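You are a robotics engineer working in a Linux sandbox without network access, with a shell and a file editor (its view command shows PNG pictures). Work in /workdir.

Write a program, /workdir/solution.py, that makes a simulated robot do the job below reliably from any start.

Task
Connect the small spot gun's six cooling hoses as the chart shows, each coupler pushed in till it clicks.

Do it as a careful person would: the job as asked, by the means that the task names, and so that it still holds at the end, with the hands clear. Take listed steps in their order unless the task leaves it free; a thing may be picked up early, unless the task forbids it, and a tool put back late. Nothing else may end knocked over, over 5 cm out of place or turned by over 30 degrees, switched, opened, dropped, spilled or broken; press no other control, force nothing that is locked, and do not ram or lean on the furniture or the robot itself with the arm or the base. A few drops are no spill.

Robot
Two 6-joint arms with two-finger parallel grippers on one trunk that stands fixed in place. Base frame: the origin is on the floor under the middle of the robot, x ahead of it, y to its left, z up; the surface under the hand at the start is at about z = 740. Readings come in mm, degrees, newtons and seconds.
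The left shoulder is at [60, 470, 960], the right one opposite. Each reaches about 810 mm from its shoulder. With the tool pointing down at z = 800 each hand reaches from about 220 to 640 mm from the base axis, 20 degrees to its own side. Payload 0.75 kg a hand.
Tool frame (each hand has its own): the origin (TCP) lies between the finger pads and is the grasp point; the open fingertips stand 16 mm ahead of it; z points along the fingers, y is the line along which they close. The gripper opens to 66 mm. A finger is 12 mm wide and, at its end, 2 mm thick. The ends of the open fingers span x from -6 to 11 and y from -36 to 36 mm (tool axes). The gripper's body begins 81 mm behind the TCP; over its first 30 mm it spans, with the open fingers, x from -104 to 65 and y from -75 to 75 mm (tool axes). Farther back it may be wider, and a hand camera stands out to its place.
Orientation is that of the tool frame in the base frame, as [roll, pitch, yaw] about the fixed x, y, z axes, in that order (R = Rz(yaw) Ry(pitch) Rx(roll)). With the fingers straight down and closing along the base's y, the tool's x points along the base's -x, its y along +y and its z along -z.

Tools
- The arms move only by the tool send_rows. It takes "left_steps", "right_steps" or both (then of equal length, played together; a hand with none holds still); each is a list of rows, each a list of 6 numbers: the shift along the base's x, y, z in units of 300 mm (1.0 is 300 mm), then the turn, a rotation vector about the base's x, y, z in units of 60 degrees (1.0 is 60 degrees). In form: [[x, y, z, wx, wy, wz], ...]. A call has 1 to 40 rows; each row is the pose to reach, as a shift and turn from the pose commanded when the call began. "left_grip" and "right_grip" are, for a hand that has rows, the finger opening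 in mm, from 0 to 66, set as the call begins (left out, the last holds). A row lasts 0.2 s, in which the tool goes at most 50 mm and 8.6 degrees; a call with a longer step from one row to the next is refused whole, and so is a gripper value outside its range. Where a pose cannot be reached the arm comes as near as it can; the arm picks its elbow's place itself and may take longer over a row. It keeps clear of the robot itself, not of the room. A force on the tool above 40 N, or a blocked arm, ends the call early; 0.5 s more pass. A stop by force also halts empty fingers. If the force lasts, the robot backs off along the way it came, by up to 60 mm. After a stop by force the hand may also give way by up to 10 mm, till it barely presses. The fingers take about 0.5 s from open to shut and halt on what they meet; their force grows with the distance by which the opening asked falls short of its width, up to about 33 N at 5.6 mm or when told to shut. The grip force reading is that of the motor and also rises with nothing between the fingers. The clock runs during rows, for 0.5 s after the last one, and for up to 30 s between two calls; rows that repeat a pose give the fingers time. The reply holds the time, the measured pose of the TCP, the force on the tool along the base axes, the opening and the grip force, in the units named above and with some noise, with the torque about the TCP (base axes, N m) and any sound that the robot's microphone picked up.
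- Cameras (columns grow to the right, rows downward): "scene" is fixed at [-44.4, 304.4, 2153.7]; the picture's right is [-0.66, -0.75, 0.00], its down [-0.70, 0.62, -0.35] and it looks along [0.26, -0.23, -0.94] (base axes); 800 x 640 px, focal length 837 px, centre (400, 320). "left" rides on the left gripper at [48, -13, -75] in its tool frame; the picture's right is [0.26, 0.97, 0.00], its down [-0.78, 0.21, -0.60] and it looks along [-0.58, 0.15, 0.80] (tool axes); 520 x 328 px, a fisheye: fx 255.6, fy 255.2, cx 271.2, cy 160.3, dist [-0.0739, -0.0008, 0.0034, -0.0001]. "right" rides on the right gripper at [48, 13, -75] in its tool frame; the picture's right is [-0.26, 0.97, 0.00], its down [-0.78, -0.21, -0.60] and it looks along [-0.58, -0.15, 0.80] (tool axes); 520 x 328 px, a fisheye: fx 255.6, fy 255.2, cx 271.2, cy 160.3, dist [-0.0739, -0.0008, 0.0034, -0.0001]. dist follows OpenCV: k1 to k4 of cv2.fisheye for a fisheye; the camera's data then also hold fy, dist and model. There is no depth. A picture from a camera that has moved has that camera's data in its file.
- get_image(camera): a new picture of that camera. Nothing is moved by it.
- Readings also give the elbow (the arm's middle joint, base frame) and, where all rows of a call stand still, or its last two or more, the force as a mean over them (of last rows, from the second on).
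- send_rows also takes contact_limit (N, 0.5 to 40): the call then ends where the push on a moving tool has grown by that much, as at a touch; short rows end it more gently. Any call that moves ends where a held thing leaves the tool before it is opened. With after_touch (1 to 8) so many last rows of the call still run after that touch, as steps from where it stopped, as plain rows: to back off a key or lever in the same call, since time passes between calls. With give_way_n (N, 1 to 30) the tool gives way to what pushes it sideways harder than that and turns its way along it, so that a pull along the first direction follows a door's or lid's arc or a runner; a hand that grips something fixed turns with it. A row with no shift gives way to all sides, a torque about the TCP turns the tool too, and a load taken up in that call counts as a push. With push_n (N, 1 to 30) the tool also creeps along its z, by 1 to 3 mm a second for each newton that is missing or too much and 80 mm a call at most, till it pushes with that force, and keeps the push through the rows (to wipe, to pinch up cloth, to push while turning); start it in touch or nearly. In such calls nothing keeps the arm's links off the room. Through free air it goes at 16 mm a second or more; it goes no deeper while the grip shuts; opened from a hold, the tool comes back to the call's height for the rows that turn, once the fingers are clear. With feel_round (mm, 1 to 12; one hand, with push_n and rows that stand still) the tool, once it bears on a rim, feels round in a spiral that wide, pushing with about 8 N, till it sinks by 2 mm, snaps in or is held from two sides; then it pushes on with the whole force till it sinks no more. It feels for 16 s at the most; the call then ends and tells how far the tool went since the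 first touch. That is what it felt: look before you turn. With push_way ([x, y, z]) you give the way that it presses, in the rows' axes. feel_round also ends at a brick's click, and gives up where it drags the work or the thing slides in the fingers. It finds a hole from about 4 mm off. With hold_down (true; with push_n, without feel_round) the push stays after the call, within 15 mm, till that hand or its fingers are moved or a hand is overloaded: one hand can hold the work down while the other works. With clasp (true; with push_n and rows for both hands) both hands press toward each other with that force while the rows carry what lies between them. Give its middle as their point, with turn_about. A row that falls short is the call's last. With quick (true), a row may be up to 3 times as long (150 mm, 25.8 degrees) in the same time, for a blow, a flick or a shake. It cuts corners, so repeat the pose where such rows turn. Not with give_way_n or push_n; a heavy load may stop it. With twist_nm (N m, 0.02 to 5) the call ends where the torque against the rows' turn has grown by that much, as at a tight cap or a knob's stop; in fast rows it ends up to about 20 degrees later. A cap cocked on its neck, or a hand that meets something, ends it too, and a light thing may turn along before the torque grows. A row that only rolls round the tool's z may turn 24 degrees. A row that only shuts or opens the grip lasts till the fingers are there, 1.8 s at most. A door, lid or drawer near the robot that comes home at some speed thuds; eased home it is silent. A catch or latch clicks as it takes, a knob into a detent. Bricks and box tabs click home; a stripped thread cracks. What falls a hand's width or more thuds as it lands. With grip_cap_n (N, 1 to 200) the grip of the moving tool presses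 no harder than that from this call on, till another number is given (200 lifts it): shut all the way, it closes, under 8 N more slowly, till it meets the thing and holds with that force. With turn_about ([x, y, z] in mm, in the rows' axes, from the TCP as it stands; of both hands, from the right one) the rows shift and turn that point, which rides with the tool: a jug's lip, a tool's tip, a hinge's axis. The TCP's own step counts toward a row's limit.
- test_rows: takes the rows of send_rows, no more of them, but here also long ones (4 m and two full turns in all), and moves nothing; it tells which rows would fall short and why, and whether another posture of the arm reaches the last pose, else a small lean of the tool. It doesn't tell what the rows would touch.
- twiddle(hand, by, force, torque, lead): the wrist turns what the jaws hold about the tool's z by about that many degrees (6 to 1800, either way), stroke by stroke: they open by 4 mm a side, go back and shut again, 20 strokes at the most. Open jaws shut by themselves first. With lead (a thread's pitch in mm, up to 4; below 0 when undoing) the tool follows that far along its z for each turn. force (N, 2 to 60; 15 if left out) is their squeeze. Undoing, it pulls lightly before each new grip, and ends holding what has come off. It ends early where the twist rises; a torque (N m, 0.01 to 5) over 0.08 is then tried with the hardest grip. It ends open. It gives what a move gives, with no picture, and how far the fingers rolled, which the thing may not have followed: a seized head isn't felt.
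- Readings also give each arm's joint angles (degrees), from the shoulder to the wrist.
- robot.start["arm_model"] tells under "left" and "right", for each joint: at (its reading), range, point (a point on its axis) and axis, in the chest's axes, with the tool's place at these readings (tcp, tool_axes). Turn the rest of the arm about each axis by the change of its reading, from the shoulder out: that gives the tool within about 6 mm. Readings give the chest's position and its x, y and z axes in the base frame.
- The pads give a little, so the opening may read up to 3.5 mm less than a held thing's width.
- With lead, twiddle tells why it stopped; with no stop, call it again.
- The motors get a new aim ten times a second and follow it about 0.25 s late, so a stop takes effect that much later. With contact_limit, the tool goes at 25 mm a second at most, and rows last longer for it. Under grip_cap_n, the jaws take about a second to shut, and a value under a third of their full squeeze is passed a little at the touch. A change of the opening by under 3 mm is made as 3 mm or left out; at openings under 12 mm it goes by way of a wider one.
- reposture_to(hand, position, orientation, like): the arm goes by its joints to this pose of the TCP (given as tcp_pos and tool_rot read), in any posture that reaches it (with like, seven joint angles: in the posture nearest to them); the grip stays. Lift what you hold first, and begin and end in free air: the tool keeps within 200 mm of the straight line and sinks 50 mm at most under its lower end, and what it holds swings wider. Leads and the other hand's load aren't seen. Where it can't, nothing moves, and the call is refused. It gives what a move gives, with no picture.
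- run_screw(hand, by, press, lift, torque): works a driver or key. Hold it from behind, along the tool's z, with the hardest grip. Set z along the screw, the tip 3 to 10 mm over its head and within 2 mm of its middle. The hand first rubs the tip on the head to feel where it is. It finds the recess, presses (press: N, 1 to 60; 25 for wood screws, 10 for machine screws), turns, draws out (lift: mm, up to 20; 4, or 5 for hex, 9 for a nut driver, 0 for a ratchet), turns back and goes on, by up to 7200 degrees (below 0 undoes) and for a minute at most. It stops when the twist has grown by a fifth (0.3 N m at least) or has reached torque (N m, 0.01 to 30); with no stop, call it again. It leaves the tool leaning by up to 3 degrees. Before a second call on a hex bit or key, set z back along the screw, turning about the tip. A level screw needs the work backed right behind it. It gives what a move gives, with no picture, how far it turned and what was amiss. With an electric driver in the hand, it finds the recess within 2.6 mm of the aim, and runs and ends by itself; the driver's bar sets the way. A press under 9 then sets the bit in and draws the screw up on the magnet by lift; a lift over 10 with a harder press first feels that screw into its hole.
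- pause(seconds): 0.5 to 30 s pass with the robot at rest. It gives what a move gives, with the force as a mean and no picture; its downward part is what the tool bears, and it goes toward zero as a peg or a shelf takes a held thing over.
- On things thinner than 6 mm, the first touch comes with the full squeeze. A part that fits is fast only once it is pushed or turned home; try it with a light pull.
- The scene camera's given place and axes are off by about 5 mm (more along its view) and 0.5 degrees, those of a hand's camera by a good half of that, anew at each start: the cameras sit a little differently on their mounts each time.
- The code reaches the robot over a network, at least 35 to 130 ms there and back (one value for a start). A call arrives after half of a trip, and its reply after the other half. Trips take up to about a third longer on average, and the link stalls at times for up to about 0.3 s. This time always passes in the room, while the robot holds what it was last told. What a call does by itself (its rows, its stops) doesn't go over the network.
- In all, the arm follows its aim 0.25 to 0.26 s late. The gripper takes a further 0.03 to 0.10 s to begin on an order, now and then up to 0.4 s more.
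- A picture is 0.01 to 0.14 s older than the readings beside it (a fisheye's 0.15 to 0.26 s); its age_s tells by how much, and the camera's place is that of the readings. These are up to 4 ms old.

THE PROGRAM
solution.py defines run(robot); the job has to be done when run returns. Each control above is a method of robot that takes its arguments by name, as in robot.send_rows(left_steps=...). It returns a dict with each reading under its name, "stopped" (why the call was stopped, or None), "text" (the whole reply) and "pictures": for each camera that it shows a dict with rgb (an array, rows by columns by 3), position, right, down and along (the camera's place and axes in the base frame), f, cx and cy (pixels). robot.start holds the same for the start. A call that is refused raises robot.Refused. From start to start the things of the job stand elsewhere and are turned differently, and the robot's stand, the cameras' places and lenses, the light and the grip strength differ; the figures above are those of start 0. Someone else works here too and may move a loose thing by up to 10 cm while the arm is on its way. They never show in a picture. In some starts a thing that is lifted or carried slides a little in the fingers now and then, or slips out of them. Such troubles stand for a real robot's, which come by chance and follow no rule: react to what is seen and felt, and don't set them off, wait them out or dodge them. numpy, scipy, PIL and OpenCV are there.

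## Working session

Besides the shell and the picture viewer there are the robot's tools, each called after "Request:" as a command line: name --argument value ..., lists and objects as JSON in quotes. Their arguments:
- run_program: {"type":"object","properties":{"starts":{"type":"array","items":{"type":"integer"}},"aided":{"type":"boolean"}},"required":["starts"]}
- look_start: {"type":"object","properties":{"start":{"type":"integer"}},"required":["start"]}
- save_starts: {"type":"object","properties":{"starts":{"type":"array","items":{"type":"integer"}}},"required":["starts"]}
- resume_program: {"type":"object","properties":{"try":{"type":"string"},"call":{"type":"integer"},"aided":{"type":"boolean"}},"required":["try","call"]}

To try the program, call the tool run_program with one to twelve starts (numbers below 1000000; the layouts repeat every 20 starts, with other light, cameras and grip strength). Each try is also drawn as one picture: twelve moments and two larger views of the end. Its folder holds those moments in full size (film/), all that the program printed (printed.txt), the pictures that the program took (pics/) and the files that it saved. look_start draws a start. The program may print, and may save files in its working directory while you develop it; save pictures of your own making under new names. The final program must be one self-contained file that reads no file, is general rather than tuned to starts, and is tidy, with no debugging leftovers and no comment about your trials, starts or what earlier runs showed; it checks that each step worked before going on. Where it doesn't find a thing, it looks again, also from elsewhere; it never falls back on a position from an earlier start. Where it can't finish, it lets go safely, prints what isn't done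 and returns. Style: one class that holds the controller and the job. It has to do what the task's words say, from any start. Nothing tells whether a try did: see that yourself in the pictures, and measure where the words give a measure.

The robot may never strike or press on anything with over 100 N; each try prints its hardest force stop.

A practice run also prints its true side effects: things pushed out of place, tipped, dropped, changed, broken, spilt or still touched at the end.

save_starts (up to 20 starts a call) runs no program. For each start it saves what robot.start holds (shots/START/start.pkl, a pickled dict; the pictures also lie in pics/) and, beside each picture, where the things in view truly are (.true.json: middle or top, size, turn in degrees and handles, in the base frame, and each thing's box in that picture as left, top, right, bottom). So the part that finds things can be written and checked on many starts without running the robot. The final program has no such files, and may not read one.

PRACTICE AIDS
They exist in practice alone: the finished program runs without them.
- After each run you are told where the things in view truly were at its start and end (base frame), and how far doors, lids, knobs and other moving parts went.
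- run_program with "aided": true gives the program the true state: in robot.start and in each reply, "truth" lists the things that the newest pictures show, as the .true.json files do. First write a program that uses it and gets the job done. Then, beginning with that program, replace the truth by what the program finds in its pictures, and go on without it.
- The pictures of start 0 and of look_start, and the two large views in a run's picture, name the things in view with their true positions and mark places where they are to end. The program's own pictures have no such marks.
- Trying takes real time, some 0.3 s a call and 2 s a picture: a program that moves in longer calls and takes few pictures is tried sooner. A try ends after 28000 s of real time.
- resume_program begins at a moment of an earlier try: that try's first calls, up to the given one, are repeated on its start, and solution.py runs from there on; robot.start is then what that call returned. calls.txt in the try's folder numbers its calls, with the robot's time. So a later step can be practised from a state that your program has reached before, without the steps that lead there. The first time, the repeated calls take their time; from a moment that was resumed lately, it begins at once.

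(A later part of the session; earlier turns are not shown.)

```bash
cd /workdir && sed -n 520,1020p main.py
```

```text
            misfit, path = trails[i].cost[-1] + 6, course(trails[i], -1)
        else:
            slack = 5 + 6 * (bool(ends[i].socket) + bool(ends[j].socket))
            misfit, path = min(join(trails[i], trails[j], slack, False), join(trails[i], trails[j], 25, True),
                               key=itemgetter(0))
        if misfit < np.inf:
            joined = sorted({i, j})
            hose = hose_from(colour, [ends[k] for k in joined], path, misfit)
            stayed = any(norm(hose.shape - old.shape[::way], axis=1).max() < 18 for old in known for way in (1, -1))
            settled = len(seats(hose)) == 2 and seats(hose) in map(seats, known)
            merit = (sum(30 * (ends[k].score - .4) for k in joined) + 5 * stayed + 15 * settled
                     - 14 * astray(hose, plugged))
            options.append((misfit - merit, joined, hose))
    DEBUG_TRACE(ends, sorted(options, key=itemgetter(0)))  #D
    return sorted(options, key=itemgetter(0))[:40]


def trace_hoses(pic, colour, gun, plugged, known):
    """The likeliest ways to read the picture as the hoses of that colour, best first: cost and hoses.

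    A good reading accounts for all seated couplers and for all that has the colour, and for nothing twice.
    """
    seated = [End(socket_pose(gun, name) @ pose(SEATED * EX), 1, name) for name in plugged if COLOUR[name] == colour]
    options = possible_hoses(pic, colour, seated + find_couplers(pic, colour, seated), plugged, known)
    shapes = [hose.shape for *_, hose in options]
    spots = apply(gun, lattice(np.arange(TABLE_EDGE_X, 40, 4), np.arange(ROOM_END_Y, TABLE_EDGE_Y, 4), [HOSE_Z - SOCKET_Z]))
    spots = pixels(pic, spots[seen(pic, colour, spots) > .6])
    gaps = np.array([KDTree(pixels(pic, resample(shape, 200))).query(spots)[0] for shape in shapes] + [99 + spots[:, 0]])
    marks = [resample(shape, 2 * LINKS)[:, :2] for shape in shapes]
    shared = np.array([(KDTree(resample(shape, 200)[:, :2]).query(marks)[0] < 4).sum(1) for shape in shapes])
    readings = []
    for count in range(len(CHART[colour]) + 1):
        for chosen in itertools.combinations(range(len(options)), count):
            used = [j for k in chosen for j in options[k][1]]
            if len(set(used)) == len(used):
                unexplained = gaps[[*chosen, -1]].min(0) > 6.5
                twice = sum(.5 * shared[pair] + 3 * excess(shared[pair], 24) for pair in itertools.combinations(chosen, 2))
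                missing = 30 * (len(CHART[colour]) - count) + 100 * len(set(range(len(seated))) - set(used))
                hoses = [options[k][2]._replace(doubt=options[k][2].doubt + .3 * (gaps[k][unexplained] < 16).sum())
                         for k in chosen]
                readings.append((sum(options[k][0] for k in chosen) + .3 * unexplained.sum() + twice + missing, hoses))
    return sorted(readings, key=itemgetter(0))[:30]


def covers(pic, upper, lower):
    """How surely one hose lies across another (0 to 1): where they cross, the upper one keeps its colour."""
    def roughness(hose, other):
        line = resample(hose.shape, 250)
        near = KDTree(resample(other.shape, 250)[:, :2]).query(line[1:, :2])[0] < 7
        lanes = line + np.array([-2, 0, 2])[:, None, None] * heading(bearing(np.gradient(line, axis=0)) + 90)
        colours = sample(pic['rgb'].astype(np.float32), pixels(pic, lanes))
        return norm(np.diff(colours, axis=1), axis=-1).mean(0)[near].sum()

    a, b = roughness(upper, lower), roughness(lower, upper)
    return np.clip(4 * (b - a) / (a + b + 1), 0, 1)


def occupied(pic, gun, name):
    """Whether a coupler is seen in that socket."""
    body = apply(socket_pose(gun, name), lattice((-26, -22, -18, -14), (-5, 0, 5), [0]))
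    return seen(pic, COLOUR[name], body).mean() > .3


# The hand cameras' view

def register(scene, pic, centre, offset):
    """The offset from the scene picture's frame to a hand picture's around a point, and how well they match."""
    def patch(picture, middle, reach):
        spots = middle + lattice(span(reach, 2), span(reach, 2), [0])
        shown = in_picture(picture, pixels(picture, spots)) * (1 - seen(picture, 'dark', spots))
        maps = np.stack([seen(picture, name, spots) for name in ('red', 'blue', 'brass')] + [shown], -1)
        return cv2.GaussianBlur(maps.reshape(reach + 1, reach + 1, 4).astype(np.float32), (0, 0), 1.3)

    def overlay(a, b):
        return cv2.matchTemplate(np.ascontiguousarray(a), np.ascontiguousarray(b), cv2.TM_CCORR)

    near, far = patch(pic, centre + offset, 84), patch(scene, centre, 60)
    bell = np.exp(-.5 * (span(60, 2) / 30) ** 2).astype(np.float32)
    weighted = far[..., :3] * np.outer(bell, bell)[..., None]
    match = 2 * overlay(near[..., :3], weighted) / (
        overlay((near[..., :3] ** 2).sum(-1), np.outer(bell, bell))
        + overlay(near[..., 3], (far[..., :3] * weighted).sum(-1)) + 15)
    shifts = lattice(span(24, 2), span(24, 2), [0])
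    best = (match.ravel() - (norm(shifts, axis=1) / 60) ** 2).argmax()
    return offset + shifts[best], match.ravel()[best]


def roomier_side(pic, coupler):
    """The level direction from a lying coupler in which less is seen of other hoses."""
    level = level_pose(coupler[:3, 3], bearing(coupler[:3, 0]))
    flank = lattice(span(12, 3), np.arange(12, 24, 2), [0])
    left, right = (sum(seen(pic, colour, apply(level, side * flank)).sum() for colour in CHART) for side in (1, -1))
    return level[:3, 1] * (1 if left < right else -1)


def coupler_surface(eye, targets, margin=0):
    """What of a coupler the rays from eye through the targets meet first (the coupler's frame)."""
    d = targets - eye
    a, b = np.maximum((d[:, 1:] ** 2).sum(1), 1e-12), d[:, 1:] @ eye[1:]
    forward = np.where(abs(d[:, 0]) < 1e-9, 1e-9, d[:, 0])
    nearest, met = np.full(len(d), np.inf), np.full(len(d), NOTHING)
    for start, stop, radius, surface in COUPLER:
        square = b * b - a * (eye[1:] @ eye[1:] - (radius + margin) ** 2)
        root = np.sqrt(np.maximum(square, 0))
        faces = np.array([start - margin - eye[0], stop + margin - eye[0]])[:, None] / forward
        enter, leave = np.maximum((-b - root) / a, faces.min(0)), np.minimum((-b + root) / a, faces.max(0))
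        hit = (square > 0) & (enter < leave) & (enter < nearest)
        nearest[hit], met[hit] = enter[hit], surface
    return met


def radial(angle):
    return np.roll(heading(angle), 1, -1)


def flanks(eye, start, stop, radius):
    """Points on the two outlines of a cylinder along x, as seen from eye."""
    facing, spread = bearing(eye[1:]), np.degrees(np.arccos(min(radius / norm(eye[1:]), 1)))
    along = np.arange(start + 1, stop - .5, 1.5)[:, None] * EX
    return np.vstack([along + radius * radial(facing + side * spread) for side in (-1, 1)])


def coupler_edges(eye, colour):
    sides = np.vstack([flanks(eye, *part[:3]) for part in COUPLER[1:]])
    rims = np.vstack([s * EX + radius * radial(np.linspace(0, 360, int(radius * 4.5), endpoint=False)) for s, radius in
                      ((-25, 4.5), (-25, 5.6), (-15, 5.6), (-15, 8.5), (7, 8.5), (14, 8.5), (28.5, 3.8))])
    points, along = np.vstack([sides, rims]), np.vstack([np.tile(EX, (len(sides), 1)), unit(np.cross(EX, rims))])
    across = unit(np.cross(along, points - eye))
    met = [coupler_surface(eye, points + k * across) for k in (-.9, -.15, .15, .9)]
    tint, brass = ((met[2] == surface) * 1 - (met[1] == surface) for surface in (TINT, BRASS))
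    side = np.where(tint != 0, tint, brass)
    keep = (met[0] == met[1]) & (met[2] == met[3]) & (side != 0)
    return Edges(points[keep], along[keep], (across * side[:, None])[keep], np.where(tint != 0, colour, 'brass')[keep])


def hose_edges(eye, colour):
    points = flanks(eye, -14, 14, 4.1)
    return Edges(points, np.tile(EX, (len(points), 1)), points * [0, -1, -1], np.full(len(points), colour))


def finger_edges(opening):
    rows = [((a + k * (b - a) + opening / 2 * EY) * mirror, unit(b - a) * mirror, np.multiply(out, mirror), 'light')
            for mirror in ([1, 1, 1], [1, -1, 1])
            for a, b, out, count in ((FINGER_TIP, FINGER_RIDGE, [1, 0, 1], 10), (FINGER_TIP, FINGER_HEEL, [0, -1, 1], 6),
                                     (FINGER_HEEL, FINGER_BACK, [-1, -1, 0], 10))
            for k in np.linspace(.15, .85, count)]
    return Edges(*map(np.array, zip(*rows)))


def socket_edges(name, plugged, reach):
    """Outlines of the labels and of the empty bores within reach of a socket, in that socket's frame."""
    rows = []
    for other, y in SOCKET_Y.items():
        centre = (y - SOCKET_Y[name]) * EY
        if norm(centre) <= reach:
            if other not in plugged:
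                rows += [(centre + BORE_RADIUS * out, np.cross(EX, out), out, 'brass')
                         for out in radial(np.arange(0, 360, 18))]
            rows += [(centre + LABEL + side * half * out + k * run, run, -side * out, COLOUR[other])
                     for out, run, half, length in ((EY, EZ, 12, 8), (EZ, EY, 10, 10))
                     for side in (-1, 1) for k in np.linspace(-length, length, 7)]
    return Edges(*map(np.array, zip(*rows)))


def edge_pixels(pic, T, edges):
    """Pixels of the edge points, and the normals there toward the brighter side."""
    uv = pixels(pic, apply(T, edges.points))
    normal = unit(pixels(pic, apply(T, edges.points + .1 * edges.along)) - uv)[:, ::-1] * [1, -1]
    side = ((pixels(pic, apply(T, edges.points + .1 * edges.brighter)) - uv) * normal).sum(1)
    return uv, normal * np.sign(side)[:, None]


def edge_rises(pic, edges, uv, normal, blur):
    """How much each edge's channel rises across it, with the edges at the pixels uv (..., edges, 2)."""
    rises = np.zeros(uv.shape[:-1], np.float32)
    for name in set(edges.channels):
        if (name, blur) not in pic:
            channel = pic['rgb'].astype(np.float32) @ np.float32(CHANNELS[name])
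            pic[name, blur] = cv2.GaussianBlur(excess(channel, 0) if blur > 1 else channel, (0, 0), blur)
        these = edges.channels == name
        at, step = uv[..., these, :], max(blur, 1) * normal[these]
        rises[..., these] = sample(pic[name, blur], at + step) - sample(pic[name, blur], at - step)
    return rises * in_picture(pic, uv)


def search(pic, T, edges, doubt):
    """The pose near T, by random trials, at which the edges fit best; doubt is T's error along and about its axes."""
    rng, moves = np.random.default_rng(0), np.zeros((1, 6))
    edges = Edges(*(part[::1 + len(part) // 110] for part in edges))
    normal = edge_pixels(pic, T, edges)[1]
    for spread, blur, count in ((1, 4, 4000), (.35, 2.5, 1500), (.15, 1.5, 1000)):
        moves = rng.choice(moves, count) + spread * rng.normal(size=(count, 6)) * doubt
        points = edges.points @ turn(moves[:, 3:]).transpose(0, 2, 1) + moves[:, None, :3]
        score = np.tanh(edge_rises(pic, edges, pixels(pic, apply(T, points)), normal, blur) / 40).sum(1)
        moves = moves[np.argsort(.3 * ((moves / doubt) ** 2).sum(1) - score)[:30]]
    return T @ pose(moves[0, :3], turn(moves[0, 3:]))


def fit(pic, guess, outline, doubt):
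    """A thing's pose near the guess, its edges, and how well the picture bears out each of them (0 to 1)."""
    doubt = np.array(doubt, float)
    T = search(pic, guess, outline(guess), doubt)
    for reach in (4, 3, 2, 1.5, 1.5):
        edges = outline(T)
        uv, normal = edge_pixels(pic, T, edges)
        offsets = span(reach + .5, .25)
        rises = edge_rises(pic, edges, uv + offsets[:, None, None] * normal, normal, .7)
        peak = np.clip(rises.argmax(0), 1, len(offsets) - 2)
        a, b, c = (rises[peak + k, np.arange(len(uv))] for k in (-1, 0, 1))
        found = offsets[peak] + .25 * np.clip((a - c) / np.minimum(2 * (a - 2 * b + c), -1e-3), -.5, .5)
        weight = np.clip((b - 6) / 14, 0, 1) * (peak == rises.argmax(0))
        nudged = (pixels(pic, apply(T @ pose(e[:3], turn(e[3:])), edges.points)) for e in .01 * np.eye(6))
        J = np.column_stack([((moved - uv) * normal).sum(1) / .01 for moved in nudged])
        off, step = np.r_[(inv(guess) @ T)[:3, 3], rotvec(inv(guess) @ T)], np.zeros(6)
        for scale in (reach, reach / 2, reach / 3, reach / 3):
            w = weight / (1 + ((found - J @ step) / scale) ** 2) ** 2
            step = np.linalg.solve(J.T @ (J * w[:, None]) + np.diag(doubt ** -2), J.T @ (w * found) - off / doubt ** 2)
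        T = T @ pose(step[:3], turn(step[3:]))
    return T, edges, weight * (abs(found - J @ step) < .9)


def fit_thing(pic, guess, colour, on_hose, doubt):
    """Pose of a coupler or of a stretch of hose, and the share of its outline that is seen."""
    edges_from = hose_edges if on_hose else coupler_edges
    T, edges, support = fit(pic, guess, lambda T: edges_from(apply(inv(T), pic['position']), colour), doubt)
    DEBUG_FIT(pic, T, edges, support)  #D
    return T, support.mean()


def fit_socket(pic, guess, name, plugged, coupler, doubt, reach=170):
    """Pose of a socket, seen past the held coupler (if any), and the number of edge points that bear it out."""
    edges = socket_edges(name, plugged, reach)

    def outline(T):
        shown = in_picture(pic, pixels(pic, apply(T, edges.points)))
        if coupler is not None:
            points = apply(inv(coupler) @ T, edges.points)
            shown &= coupler_surface(apply(inv(coupler), pic['position']), points, 1) == NOTHING
        return Edges(*(part[shown] for part in edges))

    T, used, support = fit(pic, guess, outline, doubt)
    DEBUG_FIT(pic, T, used, support)  #D
    return T, support.sum()


class HoseFitter:
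    """Controls the arms and does the job."""

    def __init__(self, robot):
        self.robot, self.reading = robot, robot.start
        chest = np.array(robot.start['chest position'])
        self.shoulder = {hand: chest + robot.start['arm_model'][hand]['point'][1] for hand in HANDS}
        self.command = {hand: self.read_pose(hand) for hand in HANDS}
        self.side = {hand: np.zeros(6) for hand in HANDS}  # where each joint stands in its dead band, -1 to 1
        self.skew = {hand: pose() for hand in HANDS}  # from the tool's axes as they are read to the true ones
        self.camera_shift = {hand: np.zeros(3) for hand in HANDS}  # in the tool's frame
        self.offset = {hand: np.zeros(3) for hand in HANDS}  # from the scene camera's frame to the hand's
        self.gun_offset, self.gun_skew = {}, {}  # offset and skew as last seen at the sockets
        self.gun = self.scene = None
        self.hoses, self.plugged, self.clicked = [], [], set()
        self.snapped = False
        self.failures, self.shifts = [], 0  # since the last coupler went in
        self.rng = np.random.default_rng(0)

    # Moving

    def read_pose(self, hand):
        angles = self.reading[hand + '_tool_rot']
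        return pose(self.reading[hand + '_tcp_pos'], Rot.from_euler('xyz', angles, degrees=True).as_matrix())

    def tool(self, hand):
        return self.read_pose(hand) @ self.skew[hand]

    def joints(self, hand, tool):
        return joints_at(self.shoulder[hand], tool @ inv(self.skew[hand]))

    def sag(self, hand):
        """How far each joint's command lies ahead of the joint, friction apart."""
        lead = joints_at(self.shoulder[hand], self.command[hand]) - self.joints(hand, self.tool(hand))
        return wrap(lead) - self.side[hand] * DEAD_BAND

    def send(self, hand, poses, opening=None, **options):
        """Commands the poses as rows; tells whether they all ran."""
        if opening is not None:
            options[hand + '_grip'] = opening
        for first in range(0, len(poses), 40):
            rows, origin = poses[first:first + 40], self.command[hand]
            steps = np.hstack([(rows - origin)[:, :3, 3] / 300, rotvec(rows @ inv(origin)) / 60])
            try:
                self.reading = self.robot.send_rows(**{hand + '_steps': steps.tolist()}, **options)
            except self.robot.Refused as refusal:
                print('REFUSED', refusal)  #D
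                return False
            self.command[hand] = rows[-1]
            self.snapped |= 'snap' in self.reading['text']
            DEBUG_SEND(self, hand)  #D
            if self.reading['stopped'] or 'out of reach' in self.reading['text']:
                self.command[hand], self.side[hand] = self.read_pose(hand), np.zeros(6)
                return False
        return True

    def go(self, hand, *poses, opening=None, gain=1, stride=28):
        """Moves the tool through the poses, leading each joint across the dead band of its friction."""
        start = previous = self.joints(hand, self.tool(hand))
        side, sag, aims = self.side[hand], self.sag(hand), []
        for q in self.joints(hand, route(self.shoulder[hand], [self.tool(hand), *poses], stride)):
            side = side + (np.sign(q - previous) - side) * np.minimum(abs(q - previous) / .1, 1)
            kept = np.exp(-(abs(q - start).max() / 30) ** 2)
            aims.append(start + gain * (q - start) + kept * sag + side * DEAD_BAND)
            previous = q
        self.side[hand] = side
        return self.send(hand, tool_at(self.shoulder[hand], np.array(aims + aims[-1:] * (1 + (len(aims) > 3)))), opening)

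    def grip(self, hand, opening, **options):
        self.send(hand, np.array([self.command[hand]] * 2), opening, **options)
        return self.reading[hand + '_width']

    def press(self, hand, tool, held, sag, force):
        """Aims at that pose of the tool and pushes with that force along the axis of the held coupler."""
        shoulder, coupler, q = self.shoulder[hand], tool @ inv(held), self.joints(hand, tool)
        nudged = tool_at(shoulder, q + .01 * np.eye(6)) @ self.skew[hand] @ inv(held)
        levers = (inv(coupler) @ nudged)[:, 0, 3] / np.radians(.01) / 1000
        self.side[hand] = np.sign(force) * np.tanh((self.joints(hand, coupler @ pose(3 * EX) @ held) - q) / .1)
        goal = tool_at(shoulder, q + sag + self.side[hand] * DEAD_BAND + np.degrees(force * levers / STIFFNESS))
        return self.send(hand, np.array([*route(shoulder, [self.command[hand], goal], 48 if force else 12), goal]))

    def parking(self, hand):
        return pose(self.shoulder[hand] * [1, 1.15, 1] + [140, 0, 90], np.diag([-1, 1, -1]))

    def park(self, hand):
        """Withdraws the hand. If a hose holds it back, it goes down again, opens wider and turns out of the hose."""
        low = self.tool(hand)
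        for twist in (0, 25, -25, 0):
            if self.go(hand, raised(self.tool(hand), TRAVEL_Z), self.parking(hand)):
                break
            self.go(hand, low, pose(low[:3, 3], turn(twist * EZ) @ low[:3, :3]), opening=LOOK_OPENING)

    def let_go(self, hand):
        self.grip(hand, GRASP_OPENING - 1)
        self.go(hand, self.tool(hand) @ pose(-40 * EZ), stride=15)

    # Looking

    def picture(self, camera):
        pic = self.robot.get_image(camera=camera)['pictures'][camera]
        if camera not in HANDS:
            return carried(pic, pose())
        return carried(pic, self.tool(camera) @ pose(self.camera_shift[camera]) @ inv(self.read_pose(camera)))

    def overview(self, camera):
        """A picture of the table and the gun, by the scene camera or from a hand that is held high."""
        if camera not in HANDS:
            return self.picture(camera)
        side = np.sign(self.shoulder[camera][1])
        self.go(camera, level_pose([225, 120 * side, 1110], -15 * side) @ holding(4), opening=14)
        self.grip(camera, 14)
        pic = self.picture(camera)
        self.park(camera)
        return pic

    def true_up(self, hand, name, socket):
        """Turns the tool's axes so that a socket that the hand has seen is square with the gun; returns that socket."""
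        tool = self.tool(hand)
        fix = pose(tool[:3, 3], self.gun[:3, :3] @ socket[:3, :3].T) @ pose(-tool[:3, 3])
        self.skew[hand] = self.gun_skew[hand] = inv(self.read_pose(hand)) @ fix @ tool
        self.gun_offset[hand] = (fix @ socket - socket_pose(self.gun, name))[:3, 3]
        return fix @ socket

    def locate_gun(self):
        for camera in ('scene', 'scene', *HANDS):
            gun, score = find_gun(self.overview(camera))
            print('gun', gun[:3, 3], bearing(gun[:3, 0]), score)  #D
            if score > .4:
                self.gun = gun
                return True
        return False

    def calibrate(self, hand):
        """Finds the camera's true place by the fingertips, seen against several backgrounds, and then the gun."""
        frames = []
        for name, least_share in zip('B1A' if hand == 'left' else 'CD6', (.8, .7, .55)):
            socket = socket_pose(self.gun, name)
            for back, up, tilt in ((190, 130, 0), (160, 85, 0), (95, 110, 20), (95, 35, 20)):
                self.go(hand, socket @ pose([-back, 0, up]) @ holding(tilt), opening=66)
                self.grip(hand, 66)
                pic, tool = self.picture(hand), self.tool(hand)
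                frames.append(pic['rgb'])
            edges = finger_edges(self.reading[hand + '_width'])
            silhouette = dict(pic, rgb=np.maximum.reduce(frames))
            fingers, _, support = fit(silhouette, tool, lambda T: edges, [2.5, 2.5, 3.5, .01, .01, .01])
            DEBUG_FIT(silhouette, fingers, edges, support)  #D
            print(hand, 'fingers', apply(inv(tool), fingers[:3, 3]), support.mean().round(2))  #D
            if support.mean() < least_share:
                continue
            self.camera_shift[hand] -= apply(inv(tool), fingers[:3, 3])
            pic['position'] += (tool - fingers)[:3, 3]
            found, count = fit_socket(pic, socket, name, self.plugged, None, [10, 10, 8, 3, 3, 4])
            print(hand, 'socket', (found - socket)[:3, 3], rotvec(found), count.round())  #D
            if count > 70:
                self.true_up(hand, name, found)
                self.offset[hand] = self.gun_offset[hand]
                return True
        return False

    def trace(self):
        """The hoses in the latest overview. A free end that may be another hose's counts as unseen."""
        found = []
        for colour in CHART:
            readings = trace_hoses(self.scene, colour, self.gun, self.plugged, self.hoses)
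            least, hoses = readings[0]
            for hose in hoses:
                seat, end = hose.ends
                rivals = [other for cost, others in readings if cost < least + 6 for other in others
                          if seat.socket and other.ends[0].socket == seat.socket]
                if any(norm(other.shape[-1] - hose.shape[-1]) > 15 for other in rivals):
                    end = end._replace(score=0)
                found.append(hose._replace(ends=[seat, end]))
            DEBUG_READINGS(found, colour, readings)  #D
        return found

    def survey(self):
        """Checks the sockets and finds the hoses with the scene camera."""
        self.scene = self.overview('scene')
        blank_gun(self.scene, self.gun)
        self.plugged = [name for name in self.plugged if occupied(self.scene, self.gun, name)]
        self.clicked &= set(self.plugged)
        self.hoses = self.trace()

    def look_again(self, hand):
        """Seeks the unfinished hoses from elsewhere, with that hand's camera."""
        self.skew[hand] = self.gun_skew[hand]
        pic = self.overview(hand)
        gun, score = find_gun(pic)
        print('  lookout', hand, (gun - self.gun)[:3, 3], round(score, 2))  #D
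        self.scene = carried(pic, self.gun @ inv(gun) if score > .35 else pose(-self.gun_offset[hand]))
        blank_gun(self.scene, self.gun)
        finished = [hose for hose in self.hoses if seats(hose) in map(set, PAIRS)]
        self.hoses = finished + [hose for hose in self.trace() if not any(seats(hose) & seats(f) for f in finished)]

    # Planning

    def posture(self, hand, tools):
        """The joint angles that will bring the tool to these poses."""
        return joints_at(self.shoulder[hand], tools @ inv(self.gun_skew[hand]))

    def clearances(self, tools):
        """How clear the gripper stays of the gun with its seated couplers, and of the deck, on its way to these poses."""
        hover = hovering(tools)
        points = np.concatenate([gripper_points(tools, GRASP_OPENING), gripper_points(hover, LOOK_OPENING),
                                 gripper_points(pose(35 * EZ) @ hover, LOOK_OPENING)], -2)
        seats = [((-55, 0), (SOCKET_Y[name] - 8, SOCKET_Y[name] + 8), (-8, 8)) for name in self.plugged]
        return (box_distance(apply(inv(self.gun), points), GUN_BOXES + seats).min(-1),
                box_distance(abs(points + np.mean(list(self.offset.values()), 0)), DECK_BOXES).min(-1))

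    def pick_costs(self, tools, crowd):
        """What it costs each hand to come down to these poses."""
        gun, deck = self.clearances(tools)
        costs = excess(12, gun) + 10 * excess(2, gun) + .6 * excess(10, deck) + 10 * excess(0, deck)
        fingers = gripper_points(tools, GRASP_OPENING - 3)[..., :45, :]
        gaps = crowd.query(fingers, distance_upper_bound=10)[0].reshape(costs.shape + (5, 9)).min(-1)
        costs = costs + np.minimum(excess(9, gaps) / 6, 1) @ [16, 7, 3, 3, 3]
        high = raised(hovering(tools), TRAVEL_Z)
        costs = np.stack([costs + np.maximum(strain(self.posture(hand, tools)), strain(self.posture(hand, high)))
                          for hand in HANDS], -1)
        return costs + self.misgivings(tools[..., :2, 3] + FINGER_TIP[2] * tools[..., :2, 2])

    def misgivings(self, places):
        """What it costs each hand to try again where a plan has failed."""
        return sum((norm(places - place[:2], axis=-1) < 24)[..., None] * [22 if other == hand else 12 for other in HANDS]
                   for hand, place in self.failures)

    def grip_costs(self, grips):
        """Upright grips are preferred; after failures, chance varies the choice."""
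        tilts, leans, _ = np.transpose(grips)
        return .1 * abs(tilts - 20) + .01 * leans ** 2 + self.rng.random(len(grips)) * 4 * min(len(self.failures), 3)

    def approach(self, name, roll):
        """Poses of a coupler above and before its socket, and pressed home."""
        places = [[-TIP - 24, 0, CARRY_Z - SOCKET_Z], [-TIP - 24, 0, 14], [SEATED + 8, 0, 0]]
        return socket_pose(self.gun, name) @ pose(places) @ rolled(roll)

    def arrival(self, hand, name, tilt):
        """Cost and roll of a hand's best way to work at a socket; rolling toward its shoulder lengthens its reach."""
        outward = 1 if hand == 'left' else -1
        hemmed = any(SOCKET_Y[other] - SOCKET_Y[name] == 36 * outward for other in self.plugged)
        rolls = np.array([0, 8, 16] + [24] * (not hemmed)) * -outward
        q = self.posture(hand, np.array([self.approach(name, roll) for roll in rolls]) @ holding(tilt))
        costs = strain(q).max(1) + .3 * excess(52, q[:, -1, 2]) + (.3 if hemmed else .12) * abs(rolls)
        return costs.min(), rolls[costs.argmin()]

    def plug_costs(self, couplers, yaws, name, grips, crowd):
        """What it costs to plug lying couplers into a socket, by coupler, grip and hand; yaws are their windings."""
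        tools = taking(couplers, grips)
        coiled = np.stack([abs(tool_yaw(self.shoulder[hand], tools) - yaws[..., None]) > 180 for hand in HANDS], -1)
        arrivals = [[self.arrival(hand, name, grip[0])[0] for hand in HANDS] for grip in grips]
        return self.pick_costs(tools, crowd) + 45 * coiled + self.grip_costs(grips)[:, None] + arrivals

    def outlook(self, shapes, seat, name, crowd):
        """How hard the last end of each foreseen shape will be to plug, allowing for errors of foresight."""
        errors = np.array([[14, 14, 10], [-14, 14, -10], [14, -14, -10], [-14, -14, 10]])
        yaws = winding(shapes, seat, name)[:, None] + errors[:, 2]
```

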